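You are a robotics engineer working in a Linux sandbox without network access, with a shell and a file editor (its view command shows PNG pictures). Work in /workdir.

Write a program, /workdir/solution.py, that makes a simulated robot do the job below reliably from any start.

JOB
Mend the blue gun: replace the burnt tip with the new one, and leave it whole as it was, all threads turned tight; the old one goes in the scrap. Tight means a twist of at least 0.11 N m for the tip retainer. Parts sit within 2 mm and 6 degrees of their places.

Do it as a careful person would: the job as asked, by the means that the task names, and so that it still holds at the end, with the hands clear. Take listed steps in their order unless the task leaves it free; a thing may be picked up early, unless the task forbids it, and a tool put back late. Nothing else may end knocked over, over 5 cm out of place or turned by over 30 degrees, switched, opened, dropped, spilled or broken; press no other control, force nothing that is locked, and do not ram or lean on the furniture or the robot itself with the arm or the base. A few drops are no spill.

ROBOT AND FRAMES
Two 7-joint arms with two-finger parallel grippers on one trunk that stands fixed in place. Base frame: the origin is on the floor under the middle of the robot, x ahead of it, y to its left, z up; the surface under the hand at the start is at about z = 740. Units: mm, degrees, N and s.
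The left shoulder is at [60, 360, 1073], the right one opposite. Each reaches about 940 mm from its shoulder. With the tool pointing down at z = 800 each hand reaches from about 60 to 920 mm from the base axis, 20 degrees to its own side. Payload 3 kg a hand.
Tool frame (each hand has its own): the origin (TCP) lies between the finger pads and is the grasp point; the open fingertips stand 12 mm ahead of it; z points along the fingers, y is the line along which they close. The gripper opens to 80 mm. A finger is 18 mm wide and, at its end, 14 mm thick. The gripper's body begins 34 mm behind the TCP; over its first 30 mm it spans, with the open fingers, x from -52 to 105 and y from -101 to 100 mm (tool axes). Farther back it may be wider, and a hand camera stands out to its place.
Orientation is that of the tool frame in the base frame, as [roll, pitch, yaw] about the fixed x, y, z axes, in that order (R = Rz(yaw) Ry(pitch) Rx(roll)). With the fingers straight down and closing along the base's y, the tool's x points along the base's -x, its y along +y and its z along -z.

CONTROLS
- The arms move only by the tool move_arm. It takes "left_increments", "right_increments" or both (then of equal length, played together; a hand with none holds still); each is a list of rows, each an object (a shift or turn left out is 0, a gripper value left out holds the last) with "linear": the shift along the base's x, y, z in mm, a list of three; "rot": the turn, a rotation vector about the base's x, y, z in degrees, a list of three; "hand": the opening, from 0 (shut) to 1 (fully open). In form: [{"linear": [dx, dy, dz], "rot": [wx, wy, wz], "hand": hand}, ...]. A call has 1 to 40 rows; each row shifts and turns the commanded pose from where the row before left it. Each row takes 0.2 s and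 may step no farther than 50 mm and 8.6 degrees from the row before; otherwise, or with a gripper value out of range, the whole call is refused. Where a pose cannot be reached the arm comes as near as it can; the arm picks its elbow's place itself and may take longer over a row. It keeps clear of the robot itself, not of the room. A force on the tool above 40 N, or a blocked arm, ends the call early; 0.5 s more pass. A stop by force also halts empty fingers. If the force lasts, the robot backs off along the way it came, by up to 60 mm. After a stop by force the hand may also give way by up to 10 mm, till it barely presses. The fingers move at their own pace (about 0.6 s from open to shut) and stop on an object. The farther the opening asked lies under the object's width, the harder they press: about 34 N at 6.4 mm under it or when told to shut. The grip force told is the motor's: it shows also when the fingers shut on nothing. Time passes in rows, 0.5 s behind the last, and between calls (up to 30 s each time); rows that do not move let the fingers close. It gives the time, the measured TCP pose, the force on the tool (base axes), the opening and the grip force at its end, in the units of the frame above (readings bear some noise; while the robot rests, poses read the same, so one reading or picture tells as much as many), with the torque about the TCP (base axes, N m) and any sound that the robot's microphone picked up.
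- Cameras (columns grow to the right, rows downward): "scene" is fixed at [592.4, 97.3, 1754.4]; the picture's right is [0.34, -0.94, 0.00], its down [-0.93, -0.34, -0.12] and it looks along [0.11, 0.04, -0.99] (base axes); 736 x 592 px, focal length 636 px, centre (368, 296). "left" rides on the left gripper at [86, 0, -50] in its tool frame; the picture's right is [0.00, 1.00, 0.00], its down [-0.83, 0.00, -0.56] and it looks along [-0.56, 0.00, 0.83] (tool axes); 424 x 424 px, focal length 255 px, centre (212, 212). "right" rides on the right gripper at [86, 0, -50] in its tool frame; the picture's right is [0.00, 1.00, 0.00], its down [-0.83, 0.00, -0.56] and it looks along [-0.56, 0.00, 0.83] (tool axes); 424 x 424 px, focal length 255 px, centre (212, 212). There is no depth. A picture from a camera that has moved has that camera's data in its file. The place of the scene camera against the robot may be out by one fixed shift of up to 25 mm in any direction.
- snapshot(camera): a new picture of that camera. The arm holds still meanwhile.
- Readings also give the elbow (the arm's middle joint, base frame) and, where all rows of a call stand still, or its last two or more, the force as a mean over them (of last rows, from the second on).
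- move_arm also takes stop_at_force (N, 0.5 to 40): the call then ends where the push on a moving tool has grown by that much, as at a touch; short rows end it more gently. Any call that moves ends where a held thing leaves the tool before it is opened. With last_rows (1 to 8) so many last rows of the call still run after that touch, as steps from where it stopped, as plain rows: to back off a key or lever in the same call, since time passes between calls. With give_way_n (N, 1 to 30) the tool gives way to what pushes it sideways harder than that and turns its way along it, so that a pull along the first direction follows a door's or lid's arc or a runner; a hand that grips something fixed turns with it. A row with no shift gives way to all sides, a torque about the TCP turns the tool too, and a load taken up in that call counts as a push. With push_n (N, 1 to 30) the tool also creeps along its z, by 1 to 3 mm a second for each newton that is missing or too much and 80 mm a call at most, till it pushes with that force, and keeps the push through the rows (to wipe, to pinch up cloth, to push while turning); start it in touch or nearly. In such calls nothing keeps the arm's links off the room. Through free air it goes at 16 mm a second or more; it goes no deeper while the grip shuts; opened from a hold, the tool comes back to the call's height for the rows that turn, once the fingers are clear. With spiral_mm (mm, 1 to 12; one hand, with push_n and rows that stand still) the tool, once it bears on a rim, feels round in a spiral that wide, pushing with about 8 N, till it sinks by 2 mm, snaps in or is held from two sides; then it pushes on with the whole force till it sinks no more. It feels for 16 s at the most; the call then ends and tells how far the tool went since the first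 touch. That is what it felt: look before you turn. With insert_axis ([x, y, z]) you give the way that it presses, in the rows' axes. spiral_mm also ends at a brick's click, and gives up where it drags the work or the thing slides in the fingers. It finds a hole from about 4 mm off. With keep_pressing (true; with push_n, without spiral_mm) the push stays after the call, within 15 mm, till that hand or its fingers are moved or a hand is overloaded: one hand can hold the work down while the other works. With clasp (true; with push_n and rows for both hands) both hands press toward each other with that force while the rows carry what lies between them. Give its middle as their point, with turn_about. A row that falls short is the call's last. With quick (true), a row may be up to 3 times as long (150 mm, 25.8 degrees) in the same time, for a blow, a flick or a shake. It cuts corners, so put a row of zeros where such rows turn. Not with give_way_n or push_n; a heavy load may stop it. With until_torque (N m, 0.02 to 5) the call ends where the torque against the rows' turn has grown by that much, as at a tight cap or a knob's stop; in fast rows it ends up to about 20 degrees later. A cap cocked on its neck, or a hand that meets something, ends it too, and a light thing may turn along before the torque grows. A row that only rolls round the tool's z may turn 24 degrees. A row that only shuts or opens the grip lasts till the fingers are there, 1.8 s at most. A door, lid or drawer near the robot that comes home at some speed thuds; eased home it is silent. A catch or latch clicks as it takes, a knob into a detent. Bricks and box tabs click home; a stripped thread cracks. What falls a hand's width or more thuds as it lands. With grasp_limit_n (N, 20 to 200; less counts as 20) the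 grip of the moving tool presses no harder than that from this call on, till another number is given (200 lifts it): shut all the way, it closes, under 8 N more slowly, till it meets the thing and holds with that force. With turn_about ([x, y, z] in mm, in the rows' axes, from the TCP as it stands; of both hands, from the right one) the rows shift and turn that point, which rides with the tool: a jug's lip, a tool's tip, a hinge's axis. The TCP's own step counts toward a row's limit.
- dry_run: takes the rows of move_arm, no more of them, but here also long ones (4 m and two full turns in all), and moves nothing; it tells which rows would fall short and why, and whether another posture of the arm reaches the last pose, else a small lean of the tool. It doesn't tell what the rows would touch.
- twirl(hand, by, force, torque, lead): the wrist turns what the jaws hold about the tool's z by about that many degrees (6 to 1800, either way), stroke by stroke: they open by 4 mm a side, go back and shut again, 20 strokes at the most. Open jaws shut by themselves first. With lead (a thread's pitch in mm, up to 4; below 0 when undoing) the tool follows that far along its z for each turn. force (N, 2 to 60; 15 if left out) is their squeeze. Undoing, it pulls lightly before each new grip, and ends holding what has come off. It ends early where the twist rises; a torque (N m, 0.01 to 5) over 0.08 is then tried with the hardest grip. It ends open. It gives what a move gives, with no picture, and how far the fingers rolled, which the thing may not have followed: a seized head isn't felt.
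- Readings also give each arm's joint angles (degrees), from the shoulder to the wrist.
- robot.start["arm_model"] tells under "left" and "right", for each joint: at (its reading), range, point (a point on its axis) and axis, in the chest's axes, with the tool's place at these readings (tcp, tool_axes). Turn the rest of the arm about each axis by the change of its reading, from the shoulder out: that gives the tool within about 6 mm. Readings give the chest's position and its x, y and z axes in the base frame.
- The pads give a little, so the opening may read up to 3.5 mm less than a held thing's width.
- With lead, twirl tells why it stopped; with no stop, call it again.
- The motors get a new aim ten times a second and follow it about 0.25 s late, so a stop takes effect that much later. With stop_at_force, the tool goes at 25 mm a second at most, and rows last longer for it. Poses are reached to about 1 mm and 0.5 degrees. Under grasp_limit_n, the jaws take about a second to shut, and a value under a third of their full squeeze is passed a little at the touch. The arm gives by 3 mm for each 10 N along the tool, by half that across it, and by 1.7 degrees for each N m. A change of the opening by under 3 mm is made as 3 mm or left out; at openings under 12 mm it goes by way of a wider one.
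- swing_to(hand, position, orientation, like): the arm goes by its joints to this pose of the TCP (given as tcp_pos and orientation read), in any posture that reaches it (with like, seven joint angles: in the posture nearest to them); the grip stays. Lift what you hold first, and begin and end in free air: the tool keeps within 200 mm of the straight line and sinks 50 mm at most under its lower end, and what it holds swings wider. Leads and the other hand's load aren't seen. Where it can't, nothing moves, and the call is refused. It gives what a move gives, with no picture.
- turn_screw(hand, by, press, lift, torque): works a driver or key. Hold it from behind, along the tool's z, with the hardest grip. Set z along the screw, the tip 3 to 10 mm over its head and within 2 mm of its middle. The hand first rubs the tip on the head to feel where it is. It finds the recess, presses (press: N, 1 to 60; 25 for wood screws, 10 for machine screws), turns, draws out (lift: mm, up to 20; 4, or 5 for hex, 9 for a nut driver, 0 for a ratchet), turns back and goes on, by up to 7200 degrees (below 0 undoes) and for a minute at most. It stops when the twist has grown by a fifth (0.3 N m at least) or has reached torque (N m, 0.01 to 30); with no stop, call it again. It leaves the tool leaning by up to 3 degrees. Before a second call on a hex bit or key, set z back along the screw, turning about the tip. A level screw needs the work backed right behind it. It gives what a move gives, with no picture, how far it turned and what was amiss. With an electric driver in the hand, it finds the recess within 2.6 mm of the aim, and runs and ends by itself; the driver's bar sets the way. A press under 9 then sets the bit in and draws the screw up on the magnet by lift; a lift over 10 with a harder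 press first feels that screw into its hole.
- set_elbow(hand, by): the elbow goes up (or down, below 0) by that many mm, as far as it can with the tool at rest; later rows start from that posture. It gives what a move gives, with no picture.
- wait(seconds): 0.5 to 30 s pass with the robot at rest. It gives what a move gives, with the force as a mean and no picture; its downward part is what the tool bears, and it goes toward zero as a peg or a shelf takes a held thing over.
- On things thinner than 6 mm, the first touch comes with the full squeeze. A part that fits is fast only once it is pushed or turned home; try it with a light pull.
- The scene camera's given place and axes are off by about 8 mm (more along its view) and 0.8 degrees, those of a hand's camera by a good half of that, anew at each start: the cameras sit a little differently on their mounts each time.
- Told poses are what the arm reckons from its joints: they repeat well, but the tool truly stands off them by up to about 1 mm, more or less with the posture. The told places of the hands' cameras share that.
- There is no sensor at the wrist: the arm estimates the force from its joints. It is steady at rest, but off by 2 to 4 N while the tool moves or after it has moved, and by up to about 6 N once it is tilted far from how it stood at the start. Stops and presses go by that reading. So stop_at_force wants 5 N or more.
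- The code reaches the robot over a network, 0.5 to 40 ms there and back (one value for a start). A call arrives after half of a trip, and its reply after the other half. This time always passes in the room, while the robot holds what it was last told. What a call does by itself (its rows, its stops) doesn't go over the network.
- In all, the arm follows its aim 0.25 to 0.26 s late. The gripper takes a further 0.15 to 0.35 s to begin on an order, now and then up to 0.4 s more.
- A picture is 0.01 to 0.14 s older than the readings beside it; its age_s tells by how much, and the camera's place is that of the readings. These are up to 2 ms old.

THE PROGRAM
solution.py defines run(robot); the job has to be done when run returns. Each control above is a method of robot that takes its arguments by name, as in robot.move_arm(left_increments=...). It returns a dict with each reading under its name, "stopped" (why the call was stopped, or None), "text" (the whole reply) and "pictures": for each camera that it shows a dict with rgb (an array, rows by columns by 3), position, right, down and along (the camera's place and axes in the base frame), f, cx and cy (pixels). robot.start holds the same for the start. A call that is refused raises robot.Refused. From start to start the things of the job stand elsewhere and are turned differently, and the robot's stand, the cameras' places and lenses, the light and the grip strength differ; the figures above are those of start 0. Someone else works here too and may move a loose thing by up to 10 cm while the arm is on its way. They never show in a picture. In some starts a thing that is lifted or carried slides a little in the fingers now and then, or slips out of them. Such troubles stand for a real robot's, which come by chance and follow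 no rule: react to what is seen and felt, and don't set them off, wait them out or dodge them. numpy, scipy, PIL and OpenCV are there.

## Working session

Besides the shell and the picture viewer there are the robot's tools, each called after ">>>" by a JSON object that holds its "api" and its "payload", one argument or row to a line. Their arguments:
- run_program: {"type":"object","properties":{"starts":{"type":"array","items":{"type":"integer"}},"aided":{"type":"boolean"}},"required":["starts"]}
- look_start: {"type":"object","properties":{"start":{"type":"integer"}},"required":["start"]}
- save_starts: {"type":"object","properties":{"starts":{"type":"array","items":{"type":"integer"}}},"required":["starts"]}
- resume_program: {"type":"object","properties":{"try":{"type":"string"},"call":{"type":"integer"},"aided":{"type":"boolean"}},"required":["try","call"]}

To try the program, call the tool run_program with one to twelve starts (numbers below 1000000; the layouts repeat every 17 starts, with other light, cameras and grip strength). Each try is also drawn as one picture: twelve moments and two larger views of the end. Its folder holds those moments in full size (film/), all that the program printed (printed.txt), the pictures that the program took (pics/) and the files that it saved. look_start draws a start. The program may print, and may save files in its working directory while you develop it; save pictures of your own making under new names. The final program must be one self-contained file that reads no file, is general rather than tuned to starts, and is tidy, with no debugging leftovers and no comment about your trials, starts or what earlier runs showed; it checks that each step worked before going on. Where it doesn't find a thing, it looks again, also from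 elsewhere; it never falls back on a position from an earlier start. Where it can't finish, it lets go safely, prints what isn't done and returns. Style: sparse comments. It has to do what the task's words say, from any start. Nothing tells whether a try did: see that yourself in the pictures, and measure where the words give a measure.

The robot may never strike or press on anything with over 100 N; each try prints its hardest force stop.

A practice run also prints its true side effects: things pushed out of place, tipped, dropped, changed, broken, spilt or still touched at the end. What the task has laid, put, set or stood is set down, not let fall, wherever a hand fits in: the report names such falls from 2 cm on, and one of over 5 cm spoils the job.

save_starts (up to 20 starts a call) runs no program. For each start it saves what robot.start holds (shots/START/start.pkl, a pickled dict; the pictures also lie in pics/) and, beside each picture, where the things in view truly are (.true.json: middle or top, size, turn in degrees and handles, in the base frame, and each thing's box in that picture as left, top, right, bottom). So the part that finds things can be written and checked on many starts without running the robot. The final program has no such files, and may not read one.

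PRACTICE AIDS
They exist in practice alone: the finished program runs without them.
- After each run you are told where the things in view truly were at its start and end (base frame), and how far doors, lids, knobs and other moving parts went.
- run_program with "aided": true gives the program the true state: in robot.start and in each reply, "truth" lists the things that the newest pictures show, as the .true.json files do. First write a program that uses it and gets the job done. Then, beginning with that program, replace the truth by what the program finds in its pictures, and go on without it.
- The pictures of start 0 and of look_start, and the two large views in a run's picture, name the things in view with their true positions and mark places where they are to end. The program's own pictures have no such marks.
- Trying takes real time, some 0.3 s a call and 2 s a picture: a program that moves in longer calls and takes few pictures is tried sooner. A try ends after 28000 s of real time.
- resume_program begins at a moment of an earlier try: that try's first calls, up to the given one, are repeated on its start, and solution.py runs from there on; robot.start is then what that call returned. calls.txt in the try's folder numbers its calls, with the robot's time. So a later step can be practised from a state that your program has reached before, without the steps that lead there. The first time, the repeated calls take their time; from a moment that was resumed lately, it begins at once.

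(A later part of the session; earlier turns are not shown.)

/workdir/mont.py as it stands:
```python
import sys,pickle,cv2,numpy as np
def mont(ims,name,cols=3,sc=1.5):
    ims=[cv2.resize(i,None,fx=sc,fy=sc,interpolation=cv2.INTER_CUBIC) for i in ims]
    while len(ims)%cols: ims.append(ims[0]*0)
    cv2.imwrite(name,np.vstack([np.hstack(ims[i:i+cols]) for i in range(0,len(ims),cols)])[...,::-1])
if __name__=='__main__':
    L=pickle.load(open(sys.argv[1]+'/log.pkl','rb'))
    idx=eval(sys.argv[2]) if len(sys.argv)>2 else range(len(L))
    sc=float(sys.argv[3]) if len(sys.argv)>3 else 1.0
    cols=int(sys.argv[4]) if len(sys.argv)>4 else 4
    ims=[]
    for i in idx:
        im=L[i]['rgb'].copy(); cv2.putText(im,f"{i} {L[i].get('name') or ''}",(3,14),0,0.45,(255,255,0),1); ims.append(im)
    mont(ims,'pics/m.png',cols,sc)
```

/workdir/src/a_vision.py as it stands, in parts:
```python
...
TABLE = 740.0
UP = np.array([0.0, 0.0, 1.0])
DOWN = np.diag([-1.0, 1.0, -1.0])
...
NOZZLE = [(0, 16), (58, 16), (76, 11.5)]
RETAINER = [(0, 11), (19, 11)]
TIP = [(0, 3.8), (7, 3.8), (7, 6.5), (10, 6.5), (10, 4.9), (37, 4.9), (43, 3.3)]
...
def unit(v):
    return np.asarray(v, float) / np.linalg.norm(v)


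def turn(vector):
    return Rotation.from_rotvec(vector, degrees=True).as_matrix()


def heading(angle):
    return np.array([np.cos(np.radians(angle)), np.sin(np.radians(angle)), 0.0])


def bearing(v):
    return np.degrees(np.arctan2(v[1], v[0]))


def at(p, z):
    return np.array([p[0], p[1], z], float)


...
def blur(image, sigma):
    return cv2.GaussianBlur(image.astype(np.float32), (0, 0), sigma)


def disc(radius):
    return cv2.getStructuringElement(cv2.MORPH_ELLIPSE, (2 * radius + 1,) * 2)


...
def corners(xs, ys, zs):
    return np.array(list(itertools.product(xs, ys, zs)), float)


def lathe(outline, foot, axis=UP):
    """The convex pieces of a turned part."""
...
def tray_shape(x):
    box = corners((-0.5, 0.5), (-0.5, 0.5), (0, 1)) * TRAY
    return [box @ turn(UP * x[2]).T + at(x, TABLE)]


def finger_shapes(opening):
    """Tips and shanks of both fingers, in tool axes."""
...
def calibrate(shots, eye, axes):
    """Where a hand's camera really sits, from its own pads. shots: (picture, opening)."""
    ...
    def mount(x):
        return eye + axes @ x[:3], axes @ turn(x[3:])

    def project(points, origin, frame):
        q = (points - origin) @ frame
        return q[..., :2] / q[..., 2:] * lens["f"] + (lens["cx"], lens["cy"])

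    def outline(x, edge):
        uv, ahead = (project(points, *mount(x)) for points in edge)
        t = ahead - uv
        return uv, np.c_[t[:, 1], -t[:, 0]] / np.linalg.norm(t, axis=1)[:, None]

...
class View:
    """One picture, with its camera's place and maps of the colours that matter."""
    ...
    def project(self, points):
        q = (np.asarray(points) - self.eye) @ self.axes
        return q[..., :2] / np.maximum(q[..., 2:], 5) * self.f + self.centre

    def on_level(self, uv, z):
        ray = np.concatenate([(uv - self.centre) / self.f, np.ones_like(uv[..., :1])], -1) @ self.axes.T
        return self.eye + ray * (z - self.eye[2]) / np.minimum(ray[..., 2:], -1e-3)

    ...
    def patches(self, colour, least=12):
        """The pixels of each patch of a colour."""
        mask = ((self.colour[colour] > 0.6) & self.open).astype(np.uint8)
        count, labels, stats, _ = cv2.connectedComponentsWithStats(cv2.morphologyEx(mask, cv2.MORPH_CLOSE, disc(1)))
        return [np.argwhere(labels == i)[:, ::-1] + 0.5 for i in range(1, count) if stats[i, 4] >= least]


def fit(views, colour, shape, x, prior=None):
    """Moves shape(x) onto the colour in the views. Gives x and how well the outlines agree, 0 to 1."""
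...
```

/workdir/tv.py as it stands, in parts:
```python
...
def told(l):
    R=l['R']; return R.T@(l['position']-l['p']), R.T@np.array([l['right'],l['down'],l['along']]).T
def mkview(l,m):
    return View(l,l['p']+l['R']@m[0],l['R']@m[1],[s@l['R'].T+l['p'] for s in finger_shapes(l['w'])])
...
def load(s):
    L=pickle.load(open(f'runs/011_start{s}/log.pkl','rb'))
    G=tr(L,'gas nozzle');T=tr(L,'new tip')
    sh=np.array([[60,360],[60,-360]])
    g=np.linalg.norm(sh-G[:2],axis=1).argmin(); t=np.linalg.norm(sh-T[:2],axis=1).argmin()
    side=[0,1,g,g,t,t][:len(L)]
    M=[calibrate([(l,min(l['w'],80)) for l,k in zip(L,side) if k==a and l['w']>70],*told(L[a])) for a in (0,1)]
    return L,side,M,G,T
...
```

View /workdir/pics/m.png

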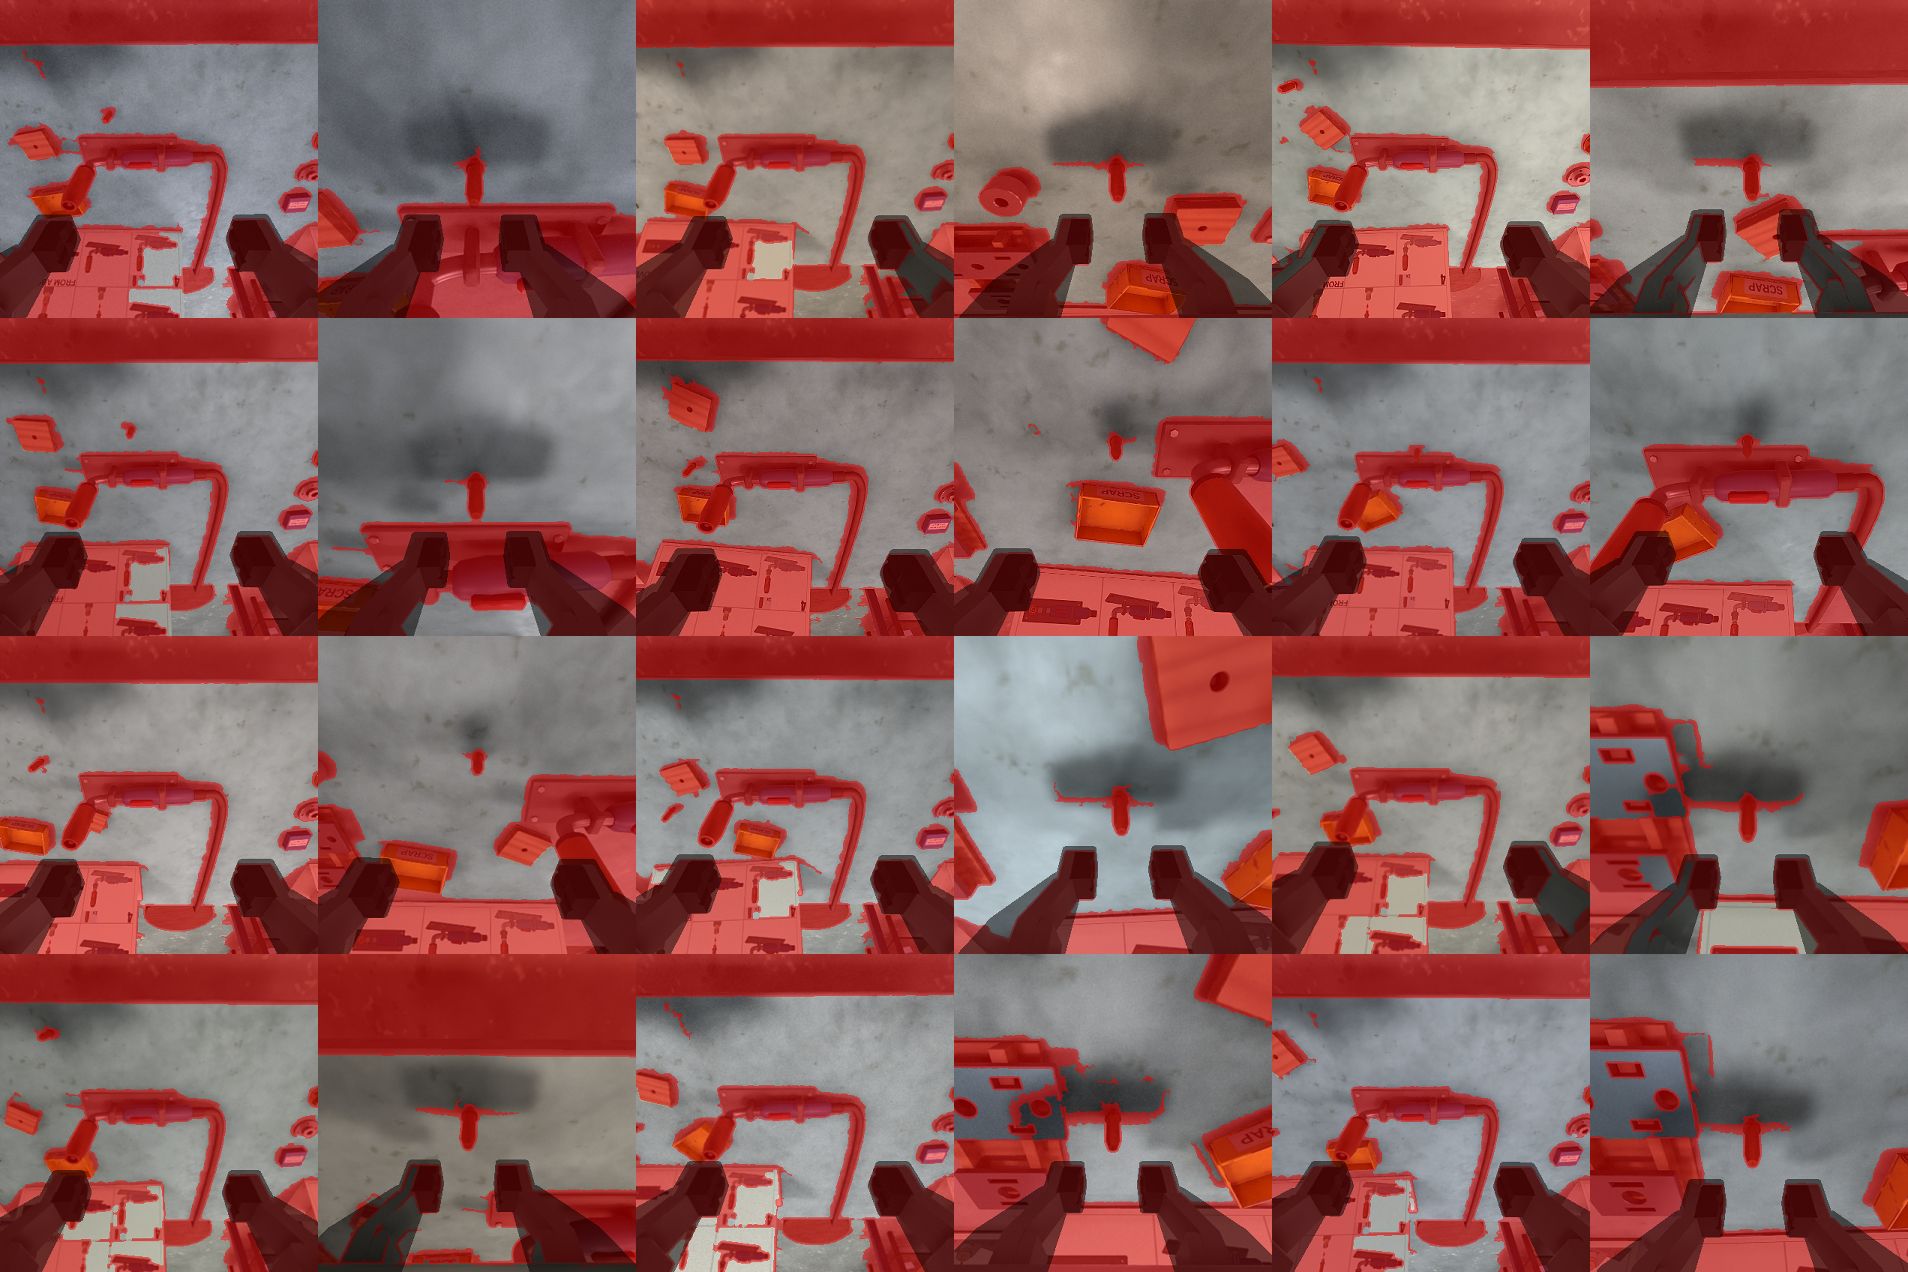

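```bash
cd /workdir && cat > src/b_hand.py <<'E'


class Trouble(Exception):
    """A step did not work out."""


class Part:
    def __init__(self, name, outline, colour, width, grip, seat, place):
        self.name, self.outline, self.colour = name, outline, colour
        self.width = width  # the opening that holds it
        self.grip = grip  # from its foot up to where it is held
        self.seat = seat  # the height of its foot on the gun
        self.length = outline[-1][0]
        self.radius = max(r for _, r in outline)
        self.place, self.foot, self.axis = place, None, UP

    def shape(self, foot=None, axis=UP):
        return lathe(self.outline, self.foot, self.axis) if foot is None else lathe(self.outline, foot, axis)

    def middle(self):
        return self.foot + self.axis * self.length / 2


class Pose:
    """A tool pose: fingers down, turned by yaw, then leant by a level rotation vector."""

    def __init__(self, p, yaw=0.0, lean=(0, 0, 0)):
        self.p, self.yaw, self.lean = np.array(p, float), float(yaw), np.array(lean, float)
        self.R = turn(self.lean) @ turn(UP * yaw) @ DOWN

    def moved(self, shift):
        return Pose(self.p + shift, self.yaw, self.lean)

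    def at_height(self, z):
        return Pose(at(self.p, z), self.yaw, self.lean)

    def carry(self, points):
        return points @ self.R.T + self.p


def hand_boxes(opening):
    """Boxes round the fingers, gripper, camera and flange, in tool axes."""
    h = opening / 2
    boxes = [((-22, -101, -64), (22, 101, -34)), ((-33, -101, -100), (33, 101, -64)),
             ((-52, -20, -100), (-30, 20, -55)), ((68, -18, -85), (110, 18, -38)),
             ((-47, -88, -150), (47, 88, -100)), ((-56, -56, -260), (56, 56, -150))]
    for x, y0, y1, z0, z1 in ((9, 0, 14.5, -4, 11), (10, 8, 24, -14, -4), (11, 12, 40, -34, -14)):
        boxes += [((-x, h + y0, z0), (x, h + y1, z1)), ((-x, -h - y1, z0), (x, -h - y0, z1))]
    return np.array(boxes, float)


def lowest(pose, opening):
    """How far the hand reaches below its TCP."""
    return max(-(corners(*box.T) @ pose.R[2]).min() for box in hand_boxes(opening))


def clearance(pose, opening, points):
    """The gap between the hand and the points, up to 25 mm."""
    q = (points - pose.p) @ pose.R
    q = q[(abs(q[:, 0] - 27) < 110) & (abs(q[:, 1]) < 127) & (q[:, 2] < 37)]
    gap = 25.0
    for low, high in hand_boxes(opening) if len(q) else ():
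        outside = np.maximum(np.maximum(low - q, q - high), 0)
        gap = min(gap, np.sqrt(np.square(outside).sum(1).min()))
    return gap


class Hand:
    def __init__(self, robot, readings, side):
        self.robot, self.readings, self.side = robot, readings, side
        self.sign = 1 if side == "left" else -1
        model = readings["arm_model"][side]
        self.shoulder = np.add(readings["chest position"], model["point"][0])
        self.roll_range = model["range"][6]
        self.load, self.below = None, 0.0
        self.resting = False
        picture, pose = readings["pictures"][side], self.pose
        self.told = (pose.R.T @ (picture["position"] - pose.p),
                     pose.R.T @ np.array([picture["right"], picture["down"], picture["along"]]).T)
        self.shots, self.mount = [], self.told

    @property
    def opening(self):
        return min(self.readings[self.side + "_opening"], 80.0)

    @property
    def pose(self):
        p = np.array(self.readings[self.side + "_tcp_pos"], float)
        R = Rotation.from_euler("xyz", self.readings[self.side + "_orientation"], degrees=True).as_matrix()
        axis = np.cross(-UP, R[:, 2])
        lean = axis / (np.linalg.norm(axis) + 1e-12) * np.degrees(np.arccos(np.clip(-R[2, 2], -1, 1)))
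        yaw = bearing((turn(lean).T @ R @ DOWN)[:, 0])
        off = self.readings[self.side + "_joint angles"][6] - self.roll(Pose(p, yaw, lean))
        return Pose(p, yaw + 360 * self.sign * round(off / 360), lean)

    def roll(self, pose):
        """About where the last joint stands at this pose."""
        return self.sign * (pose.yaw - bearing(pose.p - 207 * pose.R[:, 2] - self.shoulder))

    def slack(self, pose):
        """How much of the arm's reach is left at this pose."""
        flange = pose.p - 207 * pose.R[:, 2] - self.shoulder
        along = flange @ pose.R[:, 2]
        return 719 - np.hypot(np.sqrt(flange @ flange - along ** 2) - 88, along)

    def reaches(self, pose, spare=12):
        return self.slack(pose) >= spare and self.roll_range[0] + 14 < self.roll(pose) < self.roll_range[1] - 14

    def within_reach(self, pose):
        while self.slack(pose) < 15:
            pose = pose.moved(5 * unit(at(self.shoulder - pose.p, 0)))
        return pose

    def call(self, control, **arguments):
        reply = getattr(self.robot, control)(**arguments)
        self.readings.update(reply)
        self.resting = False
        return reply

    def rows(self, rows, **options):
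        for first in range(0, len(rows), 40):
            reply = self.call("move_arm", **{self.side + "_increments": rows[first:first + 40]}, **options)
            self.check_load()
            if reply["stopped"]:
                break
        return reply

    def check_load(self):
        part = self.load
        if part and (self.opening < part.width - 3.5 or "left the" in (self.readings["stopped"] or "")):
            self.load, part.place, part.foot = None, None, at(self.pose.p, TABLE)
            raise Trouble(f"the {part.name} slipped out of the fingers")

    def path(self, goal, pace, opening=None):
        last = start = self.pose
        sweep = np.hypot(goal.yaw - start.yaw, np.linalg.norm(goal.lean - start.lean))
        count = int(np.ceil(max(np.linalg.norm(goal.p - start.p) / pace, sweep / 7.5, 1)))
        rows = []
        for t in np.arange(1, count + 1) / count:
            step = Pose(*(a + t * (b - a) for a, b in
                          ((start.p, goal.p), (start.yaw, goal.yaw), (start.lean, goal.lean))))
            rows.append({"linear": (step.p - last.p).tolist(),
                         "rot": Rotation.from_matrix(step.R @ last.R.T).as_rotvec(degrees=True).tolist()})
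            last = step
        if opening is not None:
            rows[0]["hand"] = opening / 80
        return rows

    def go(self, goal, pace=40, opening=None):
        stopped = self.rows(self.path(goal, pace, opening))["stopped"]
        if stopped:
            raise Trouble(f"the {self.side} arm was stopped: {stopped}")

    def settle(self, goal, pace=25, opening=None):
        self.go(goal, pace, opening)
        for _ in range(3):
            now = self.pose
            if np.linalg.norm(goal.p - now.p) < 0.4 and np.linalg.norm(goal.R - now.R) < 0.012:
                break
            self.go(goal)

    def feel(self, shift, force=6, pace=2.0, **options):
        """Shifts the tool slowly; tells whether it met something."""
        count = int(np.ceil(np.linalg.norm(shift) / pace))
        rows = [{"linear": (np.asarray(shift) / count).tolist()}] * count
        return bool(self.rows(rows, stop_at_force=force, **options)["stopped"])

    def open(self, opening):
        self.load = None
        self.rows([{"hand": opening / 80}, {}])

    def shut_on(self, part, below):
        self.rows([{"hand": 0.0}, {}, {}])
        if abs(self.opening - part.width) > 2.5:
            self.open(part.width + 22)
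            raise Trouble(f"the fingers missed the {part.name}")
        self.load, self.below = part, below

    def look(self, picture=None):
        picture = picture or self.robot.snapshot(camera=self.side)["pictures"][self.side]
        if len(self.shots) < 4 and self.opening > 75:
            self.shots.append((picture, self.opening))
            self.mount = calibrate(self.shots, *self.told)
        pose = self.pose
        return View(picture, pose.carry(self.mount[0]), pose.R @ self.mount[1],
                    [pose.carry(piece) for piece in finger_shapes(self.opening)])
E
python3 - <<'E'
s=open('/workdir/src/a_vision.py').read()
s+='''

def over_bench(p):
    return 430 < p[0] < 940 and abs(p[1]) < 700


def patch_places(view, colour, z, areas):
    """Centre and long direction of each patch of a colour whose area (mm2) lies in the range."""
    for pixels in view.patches(colour):
        centre = view.on_level(pixels.mean(0), z)
        area = len(pixels) * ((centre - view.eye) @ view.axes[:, 2] / view.f) ** 2
        if over_bench(centre) and areas[0] < area < areas[1]:
            spread = np.cov(view.on_level(pixels, z)[:, :2].T)
            yield centre, bearing(np.linalg.eigh(spread)[1][:, 1])


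def spot_gun(view, seat):
    """The nozzle's foot and the handle's bearing: a copper tube with a blue handle beside it."""
    for centre, _ in patch_places(view, "copper", seat + 38, (500, 3600)):
        x, score = fit([view], "copper", lambda x: lathe(NOZZLE, at(x, seat)), centre[:2])
        blue = [view.on_level(pixels, TABLE + 50) - at(x, TABLE + 50) for pixels in view.patches("blue")]
        blue = np.vstack(blue + [np.zeros((0, 3))])
        blue = blue[np.linalg.norm(blue, axis=1) < 180]
        if score > 0.6 and len(blue) > 150:
            return at(x, seat), bearing(blue.mean(0))
    return None


def spot_tray(view):
    """Middle and turn of the yellow tray."""
    fits = [fit([view], "brass", tray_shape, [*centre[:2], angle + a])
            for centre, _ in patch_places(view, "brass", TABLE + 14, (2000, 11000))
            for angle in [90] for a in (-60, -30, 0, 30, 60, 90)]
    x, score = max(fits, key=lambda f: f[1], default=(None, 0))
    return x if score > 0.7 else None


def lying(part, x):
    axis = heading(x[2])
    return at(x, TABLE + part.radius) - axis * part.length / 2, axis


def spot_part(view, part):
    """Every place where the part seems to stand or lie on the bench: (score, foot, axis)."""
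    side = 1.6 * part.radius * part.length
    found = []
    for centre, angle in patch_places(view, part.colour, TABLE + part.length / 2, (0.2 * side, 2.2 * side)):
        x, score = fit([view], part.colour, lambda x: part.shape(at(x, TABLE)), centre[:2])
        options = [(score + 0.02, at(x, TABLE), UP)]
        if score < 0.8:
            centre = view.on_level(view.project(centre), TABLE + part.radius)
            for way in (angle, angle + 180):
                x, score = fit([view], part.colour, lambda x: part.shape(*lying(part, x)), [*centre[:2], way])
                options.append((score, *lying(part, x)))
        found.append(max(options, key=lambda o: o[0]))
    return [option for option in found if option[0] > 0.5]
'''
open('/workdir/src/a_vision.py','w').write(s)
E
cat > tv3.py <<'E'
from tv import *
exec(open('src/b_hand.py').read())
tip=Part('new',TIP,'copper',9,36,848,'bench')
np.set_printoptions(precision=1,suppress=True,linewidth=200)
for s in S:
    L,side,M,G,T=load(s); vs=[mkview(l,M[k]) for l,k in zip(L,side)]
    ty=[t for l in L for t in l['truth'] if t['name']=='scrap'][0]
    for k,v in enumerate(vs):
        t0=time.time()
        g=spot_gun(v,818); y=spot_tray(v); c=spot_part(v,tip)
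        print(s,k,'gun',g and ((g[0]-G)[:2],round(g[1])),'tray',None if y is None else np.r_[y[:2]-ty['top'][:2],(y[2]-ty['yaw']+90)%180-90],'tip',[(round(a,2),(b-T)[:2],'up' if d[2]>.5 else 'ly') for a,b,d in c],round(time.time()-t0,1))
E
python3 tv3.py 2>&1 | sed 's/array//g'
```

```text
102 0 gun (([3.3, 0.6]), 98) tray [ 30.9 -27.7  75.2] tip [(0.83, ([3.4, 0.5]), 'up'), (0.76, ([ 30.1, 414.3]), 'ly')] 0.1
102 1 gun (([ 0.1, -3.2]), 102) tray [ 6.3 -2.3 -6.6] tip [(0.8, ([ 2.4, -1.1]), 'up')] 0.1
102 2 gun (([2.2, 0.2]), 95) tray [8.  2.6 4.4] tip [(0.86, ([2.3, 0.5]), 'up')] 0.1
102 3 gun (([ 1.1, -1.2]), 92) tray [6.2 1.8 0.9] tip [(0.87, ([ 1.9, -0.8]), 'up')] 0.1
102 4 gun (([3.4, 0.3]), 101) tray [ -6.    0.3 -32.3] tip [(0.88, ([2.5, 0.9]), 'up')] 0.1
102 5 gun None tray None tip [(0.91, ([3.3, 0.7]), 'up')] 0.0
103 0 gun (([-0.4,  1.4]), 98) tray [10.3 -7.   6.2] tip [(0.85, ([ 50.7, 645.7]), 'ly')] 0.1
103 1 gun (([ 0.3, -2.3]), 102) tray [ 3.9 -3.9 -3.7] tip [(0.86, ([ 0. , -0.2]), 'up')] 0.1
103 2 gun (([-0. , -0.4]), 96) tray [ 7.4 -2.4  6.3] tip [] 0.1
103 3 gun (([-0.2, -0.6]), 92) tray [ 7.9 -1.3  9.2] tip [(0.82, ([1.6, 0.2]), 'ly')] 0.1
103 4 gun None tray [-1.3 -2.7 -3.5] tip [(0.9, ([-0.8,  0.6]), 'up')] 0.1
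103 5 gun None tray [-7.  -5.1 -1.3] tip [(0.9, ([-0.8,  0.7]), 'up')] 0.1
104 0 gun (([-0.2, -1.6]), 98) tray None tip [(0.89, ([-0.3, -1.5]), 'up'), (0.71, ([103.9, 549.6]), 'ly')] 0.1
104 1 gun (([-1.3, -2.1]), 101) tray [ 4.1 -0.5 -2.1] tip [(0.75, ([ 0.5, -0.6]), 'up')] 0.1
104 2 gun (([-0.1, -0.2]), 95) tray [ 3.7 -1.2 -1. ] tip [] 0.1
104 3 gun (([ 0.1, -0.1]), 93) tray [ 1.3 -2.9 -0.9] tip [] 0.2
104 4 gun (([-2.8, -0.7]), 109) tray [ 0.9 -0.1 -5.6] tip [(0.9, ([0.5, 0.4]), 'up')] 0.1
104 5 gun None tray [-10.1   1.8 -11. ] tip [(0.9, ([ 0.2, -0. ]), 'up')] 0.1
105 0 gun (([0.9, 1. ]), 98) tray None tip [(0.83, ([0.5, 0.5]), 'up'), (0.79, ([ 75.5, 380.4]), 'ly')] 0.1
105 1 gun (([-1.2,  0.5]), 102) tray [ 5.4  1.2 -2.9] tip [] 0.1
105 2 gun (([-0.2, -0.1]), 96) tray [6.2 0.2 7.2] tip [(0.7, ([-0.3, -1.6]), 'up')] 0.1
105 3 gun (([-0.3,  0.4]), 94) tray [ 1.5 -2.1 -2.6] tip [(0.86, ([-1.5,  1.1]), 'up')] 0.1
105 4 gun (([-0.9,  0.8]), 100) tray None tip [(0.89, ([-0.1,  0.3]), 'up')] 0.0
105 5 gun None tray None tip [(0.9, ([-0.1,  0.1]), 'up')] 0.0
106 0 gun (([ 1.4, -0.3]), 98) tray None tip [(0.86, ([ 2.4, -1.5]), 'up')] 0.1
106 1 gun (([ 0. , -2.9]), 102) tray [ 5.2 -2.8 -0.8] tip [(0.78, ([ 1.3, -1.5]), 'up')] 0.1
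106 2 gun (([ 0.3, -0.2]), 96) tray [ 5.4 -1.7  3.5] tip [(0.84, ([ 1.6, -0.1]), 'up')] 0.1
106 3 gun (([-0.1, -0.3]), 92) tray [6.1 2.5 1.4] tip [(0.86, ([ 0.4, -1.6]), 'up'), (0.78, ([ -25.6, -268.1]), 'ly')] 0.2
106 4 gun (([ 0.7, -0.3]), 100) tray [ 4.5 -1.3  0.5] tip [(0.89, ([ 1. , -0.3]), 'up')] 0.1
107 0 gun (([0.9, 0.2]), 98) tray [ 8.8 15.1 31.3] tip [(0.85, ([ 1. , -0.5]), 'up')] 0.1
107 1 gun (([1.9, 0.8]), 103) tray [5.4 5.8 1. ] tip [(0.94, ([2.4, 3.1]), 'up')] 0.1
107 2 gun (([1.1, 0.5]), 95) tray None tip [(0.74, ([ 0.3, -1.5]), 'up')] 0.1
107 3 gun (([0.8, 0.8]), 94) tray [ 6.2  1.  -0.8] tip [(0.81, ([0.1, 1.2]), 'up')] 0.2
107 4 gun (([1.7, 0.7]), 98) tray [4.9 9.2 9.9] tip [(0.9, ([1.2, 0.4]), 'up')] 0.1
109 0 gun (([1.5, 1.2]), 98) tray [9.8 0.  6.9] tip [(0.85, ([2.5, 0.9]), 'up')] 0.1
109 1 gun (([-1.1, -1.5]), 102) tray [ 5.3 -0.3 -3.5] tip [(0.82, ([0.5, 0.6]), 'up')] 0.1
109 2 gun (([ 0.7, -0.3]), 95) tray [9.6 0.3 7.9] tip [(0.68, ([1.5, 2.6]), 'up')] 0.1
109 3 gun (([ 0.5, -0.6]), 92) tray [ 8.5 -1.3  4.9] tip [(0.86, ([ 1.1, -1.6]), 'up'), (0.68, ([  28. , -255.8]), 'ly')] 0.2
109 4 gun None tray [8.3 3.9 8.1] tip [(0.88, ([0.3, 0.4]), 'up')] 0.1
110 0 gun (([-1.3,  2.4]), 97) tray [ 3.9 -0.9 -7.4] tip [(0.86, ([-2.6,  5.2]), 'ly')] 0.1
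110 1 gun (([-0.3, -0.7]), 103) tray [ 4.8 -3.6 -5.9] tip [(0.77, ([-0.1,  0.6]), 'up')] 0.1
110 2 gun (([-1.1,  0.5]), 95) tray None tip [(0.83, ([-0.8,  2.4]), 'up')] 0.1
110 3 gun (([-0.5,  1.1]), 92) tray [ 2.4 -2.  -3.5] tip [(0.76, ([ -96.7, -235. ]), 'ly')] 0.1
110 4 gun None tray [ 2.  -5.  -0.7] tip [(0.84, ([-0.3,  0.1]), 'up')] 0.1
110 5 gun None tray [ -9.7 -12.4  86.5] tip [(0.89, ([-0. , -0.1]), 'up')] 0.1
112 0 gun (([-1.5,  0.3]), 97) tray None tip [(0.78, ([-109.4,  686.6]), 'ly')] 0.1
112 1 gun (([-0. , -2.2]), 102) tray [ 6.6 -0.3 -5.6] tip [(0.69, ([ 1. , -0.2]), 'up')] 0.1
112 2 gun (([-0.8,  0.2]), 95) tray [ 5.1 -5.8  0.7] tip [] 0.1
112 3 gun (([-0.4,  0.3]), 92) tray [2.  3.3 0.9] tip [(0.73, ([-0.1, -3. ]), 'up'), (0.55, ([-118.4, -109.9]), 'ly')] 0.1
112 4 gun None tray [ 6.2 -4.9 -3.2] tip [(0.79, ([-0. ,  0.2]), 'up')] 0.1
112 5 gun None tray None tip [(0.86, ([0.5, 0.4]), 'up')] 0.0
114 0 gun (([-1.7,  0. ]), 97) tray None tip [(0.77, ([-0.1, -1.3]), 'up'), (0.63, ([144.4, 515. ]), 'ly')] 0.1
114 1 gun (([-0.5, -3.4]), 102) tray [ 5.4 -1.5 -5.6] tip [(0.76, ([ 0.4, -2.3]), 'up')] 0.1
114 2 gun (([0., 0.]), 95) tray [6.3 3.8 1.2] tip [] 0.1
114 3 gun (([0.1, 0.1]), 93) tray [ 2.8 10.5 -1.2] tip [(0.9, ([0.6, 0.6]), 'up')] 0.1
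114 4 gun (([-0.7, -1.3]), 103) tray [ 7.1 -0.8  6.1] tip [(0.87, ([-0.3, -0.6]), 'up')] 0.1
114 5 gun None tray None tip [(0.89, ([-0.3, -0.3]), 'up')] 0.0
115 0 gun (([1.5, 1.8]), 98) tray None tip [] 0.1
115 1 gun (([-0.1, -1. ]), 103) tray [3.9 2.9 3.5] tip [(0.7, ([ 0.6, -0.1]), 'up')] 0.1
115 2 gun (([ 0.2, -0.2]), 95) tray [2.6 4.1 0.1] tip [] 0.1
115 3 gun (([-0. , -0.2]), 92) tray [ 1.9  2.1 -8.1] tip [(0.78, ([ 3.5, -4.7]), 'up'), (0.77, ([-102.3, -140.6]), 'ly')] 0.1
115 4 gun None tray [ 5.4 -0.1 -3. ] tip [(0.83, ([-102.5, -111.8]), 'up'), (0.81, ([-0.2,  0.5]), 'up')] 0.1
115 5 gun None tray [ 12.   -9.4 -90. ] tip [(0.85, ([-0.4,  0.3]), 'up')] 0.1
117 0 gun (([-0.1,  0.9]), 97) tray None tip [(0.74, ([-110.7,  696.3]), 'ly')] 0.1
117 1 gun (([ 3.4, -1.4]), 102) tray [12.  -0.5 -5.6] tip [(0.77, ([-0.3, -2. ]), 'ly')] 0.1
117 2 gun (([-0.1,  0.2]), 95) tray [ 8.  -3.8  1.3] tip [] 0.1
117 3 gun (([ 0.2, -0.4]), 92) tray [4.6 3.  1.7] tip [(0.74, ([ 2.3, -4.3]), 'up')] 0.2
117 4 gun None tray [ 7.9 -4.8 -3.5] tip [(0.81, ([ 1.6, -0.3]), 'up')] 0.1
117 5 gun None tray None tip [(0.9, ([ 1.5, -0.2]), 'up')] 0.0
```

```bash
cd /workdir && cat > tv4.py <<'E'
from tv import *
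exec(open('src/b_hand.py').read())
ims=[]
def draw(im,v,pieces,k,col):
    for pc in pieces:
        h=cv2.convexHull((v.project(pc)*k).astype(np.int32)); cv2.polylines(im,[h],True,col,1)
for s,ks in ((102,(0,2,3)),(115,(3,4)),(109,(3,))):
    L,side,M,G,T=load(s); vs=[mkview(l,M[k]) for l,k in zip(L,side)]
    ty=[t for l in L for t in l['truth'] if t['name']=='scrap'][0]
    for k in ks:
        v=vs[k]; K=1.5
        im=cv2.resize(L[k]['rgb'],None,fx=K,fy=K,interpolation=cv2.INTER_CUBIC)
        draw(im,v,tray_shape([*ty['top'][:2],ty['yaw']]),K,(255,0,0))
        draw(im,v,lathe([(50,16),(165,16)],at(G,778),np.array([0,1.,0])),K,(0,255,0))
        ims.append(im); ims.append(cv2.resize((np.dstack([v.colour['copper'],v.colour['brass'],v.colour['blue']])*255).astype(np.uint8),None,fx=K,fy=K))
mont(ims,'pics/m.png',4,0.75)
E
python3 tv4.py
```

```text
(no output)
```

View /workdir/pics/m.png

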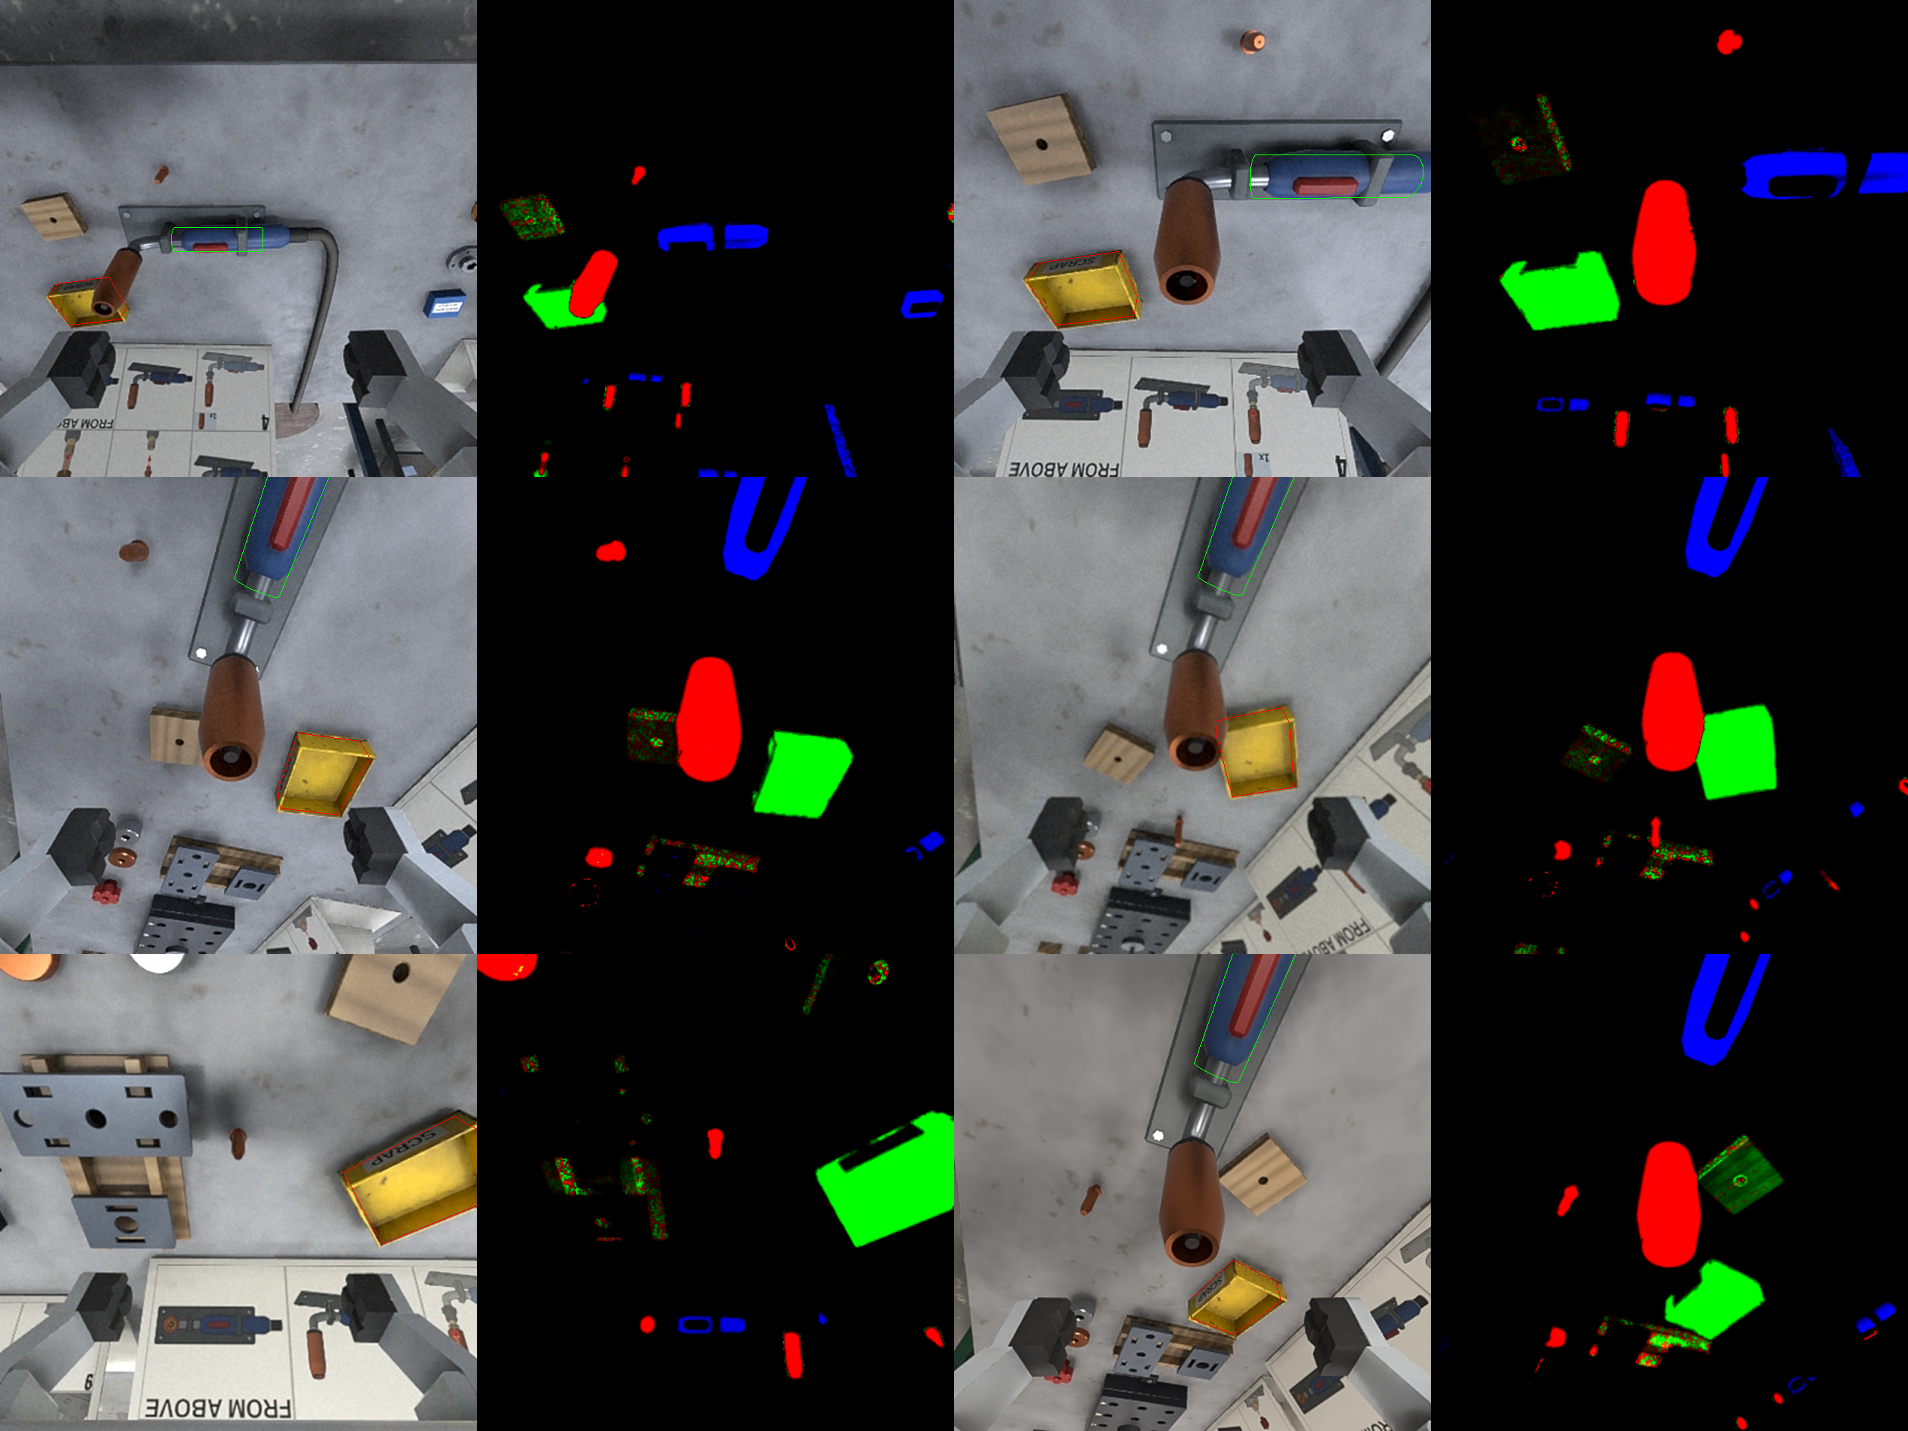

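```bash
cd /workdir && cat > tv5.py <<'E'
from tv import *
exec(open('src/b_hand.py').read())
np.set_printoptions(precision=2,suppress=True,linewidth=200)
def hs(l,v,pieces):
    rgb=blur(l['rgb'],1.0)+1; lit=rgb[rgb[...,1]>np.percentile(rgb[...,1],30)]
    rgb/=np.median(lit/lit[:,1:2],axis=0)*np.median(lit[:,1]); r,g,b=rgb.transpose(2,0,1)
    m=(cv2.erode(v.draw(pieces,(0,0,424,424)),disc(1))>.9)&v.open
    if m.sum()<10: return None
    return np.r_[np.percentile(((g-b)/np.maximum(r-b,.02))[m],[10,50,90]),np.percentile(((r-b)/(r+.04))[m],[10,50,90])]
H=[]
for s in S:
    L,side,M,G,T=load(s); vs=[mkview(l,M[k]) for l,k in zip(L,side)]
    ho=[t for l in L for t in l['truth'] if t['name']=='tip holder'][0]
    box=corners((-30,30),(-30,30),(0,15))@turn(UP*ho['yaw']).T+at(ho['centre'],740)
    print(s,'tip',hs(L[4],vs[4],lathe(TIP,at(T,740))),'far',hs(L[1],vs[1],lathe(TIP,at(T,740))),'wood',hs(L[1],vs[1],[box]))
    x,sc=fit(vs[:4],'blue',lambda x:lathe([(x[0],x[3]),(x[1],x[3])],at(G,x[2]),np.array([0,1.,0])),[62,195,778,17]); H.append(x)
print(np.mean(H,0),np.std(H,0))
L=pickle.load(open('runs/007_start0/log.pkl','rb'));L0=pickle.load(open('runs/004_start0/log.pkl','rb'))
m=calibrate([(l,80) for l in L0[:4]],*told(L0[0]))
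for k in (0,3):
    v=mkview(L[k],m); foot=[at([730,90],847+915.1-862),None,None,at([810,200],740)][k]
    x,sc=fit([v],'brass',lambda x:lathe(RETAINER,foot+UP*x[0]),[0]); v.open[:]=True
    print(x,sc,hs(L[k],v,lathe(RETAINER,foot+UP*x[0])))
E
python3 tv5.py
```

```text
102 tip [0.22 0.31 0.35 0.18 0.53 0.6 ] far [0.24 0.31 0.34 0.1  0.44 0.61] wood [0.54 0.56 0.57 0.28 0.32 0.33]
103 tip [0.3  0.33 0.36 0.43 0.56 0.61] far [0.3  0.32 0.34 0.42 0.54 0.6 ] wood [0.55 0.58 0.59 0.31 0.34 0.37]
104 tip [0.28 0.33 0.35 0.44 0.55 0.62] far [0.29 0.34 0.55 0.25 0.52 0.59] wood [0.55 0.56 0.58 0.29 0.31 0.33]
105 tip [0.27 0.31 0.34 0.4  0.53 0.59] far [0.23 0.3  0.34 0.12 0.35 0.57] wood [0.54 0.56 0.57 0.29 0.31 0.33]
106 tip [0.28 0.32 0.35 0.44 0.58 0.64] far [0.28 0.32 0.34 0.22 0.5  0.6 ] wood [0.53 0.55 0.58 0.29 0.32 0.35]
107 tip [0.29 0.32 0.34 0.42 0.55 0.61] far [0.31 0.33 0.35 0.4  0.59 0.61] wood [0.55 0.57 0.58 0.31 0.34 0.36]
109 tip [0.27 0.32 0.34 0.33 0.54 0.61] far [0.3  0.32 0.34 0.38 0.52 0.6 ] wood [0.54 0.57 0.58 0.29 0.33 0.36]
110 tip [0.26 0.32 0.34 0.36 0.52 0.59] far [0.29 0.31 0.33 0.35 0.49 0.57] wood [0.55 0.56 0.57 0.3  0.33 0.34]
112 tip [0.25 0.31 0.34 0.3  0.52 0.59] far [0.25 0.29 0.31 0.28 0.39 0.48] wood [0.56 0.57 0.58 0.29 0.32 0.33]
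114 tip [0.29 0.32 0.35 0.34 0.54 0.61] far [0.32 0.36 0.51 0.17 0.53 0.66] wood [0.56 0.57 0.58 0.31 0.34 0.36]
115 tip [0.24 0.31 0.35 0.33 0.52 0.59] far [0.28 0.32 0.34 0.34 0.47 0.55] wood [0.55 0.57 0.58 0.3  0.33 0.35]
117 tip [0.27 0.31 0.35 0.33 0.54 0.6 ] far [0.24 0.31 0.33 0.13 0.44 0.57] wood [0.54 0.56 0.57 0.27 0.31 0.33]
[ 64.08 199.63 766.68  14.36] [3.24 1.12 3.06 1.5 ]
[-1.57] 0.9390274286270142 [0.58 0.68 0.7  0.46 0.64 0.71]
[-0.98] 0.8691962361335754 [0.59 0.67 0.7  0.38 0.62 0.66]
```

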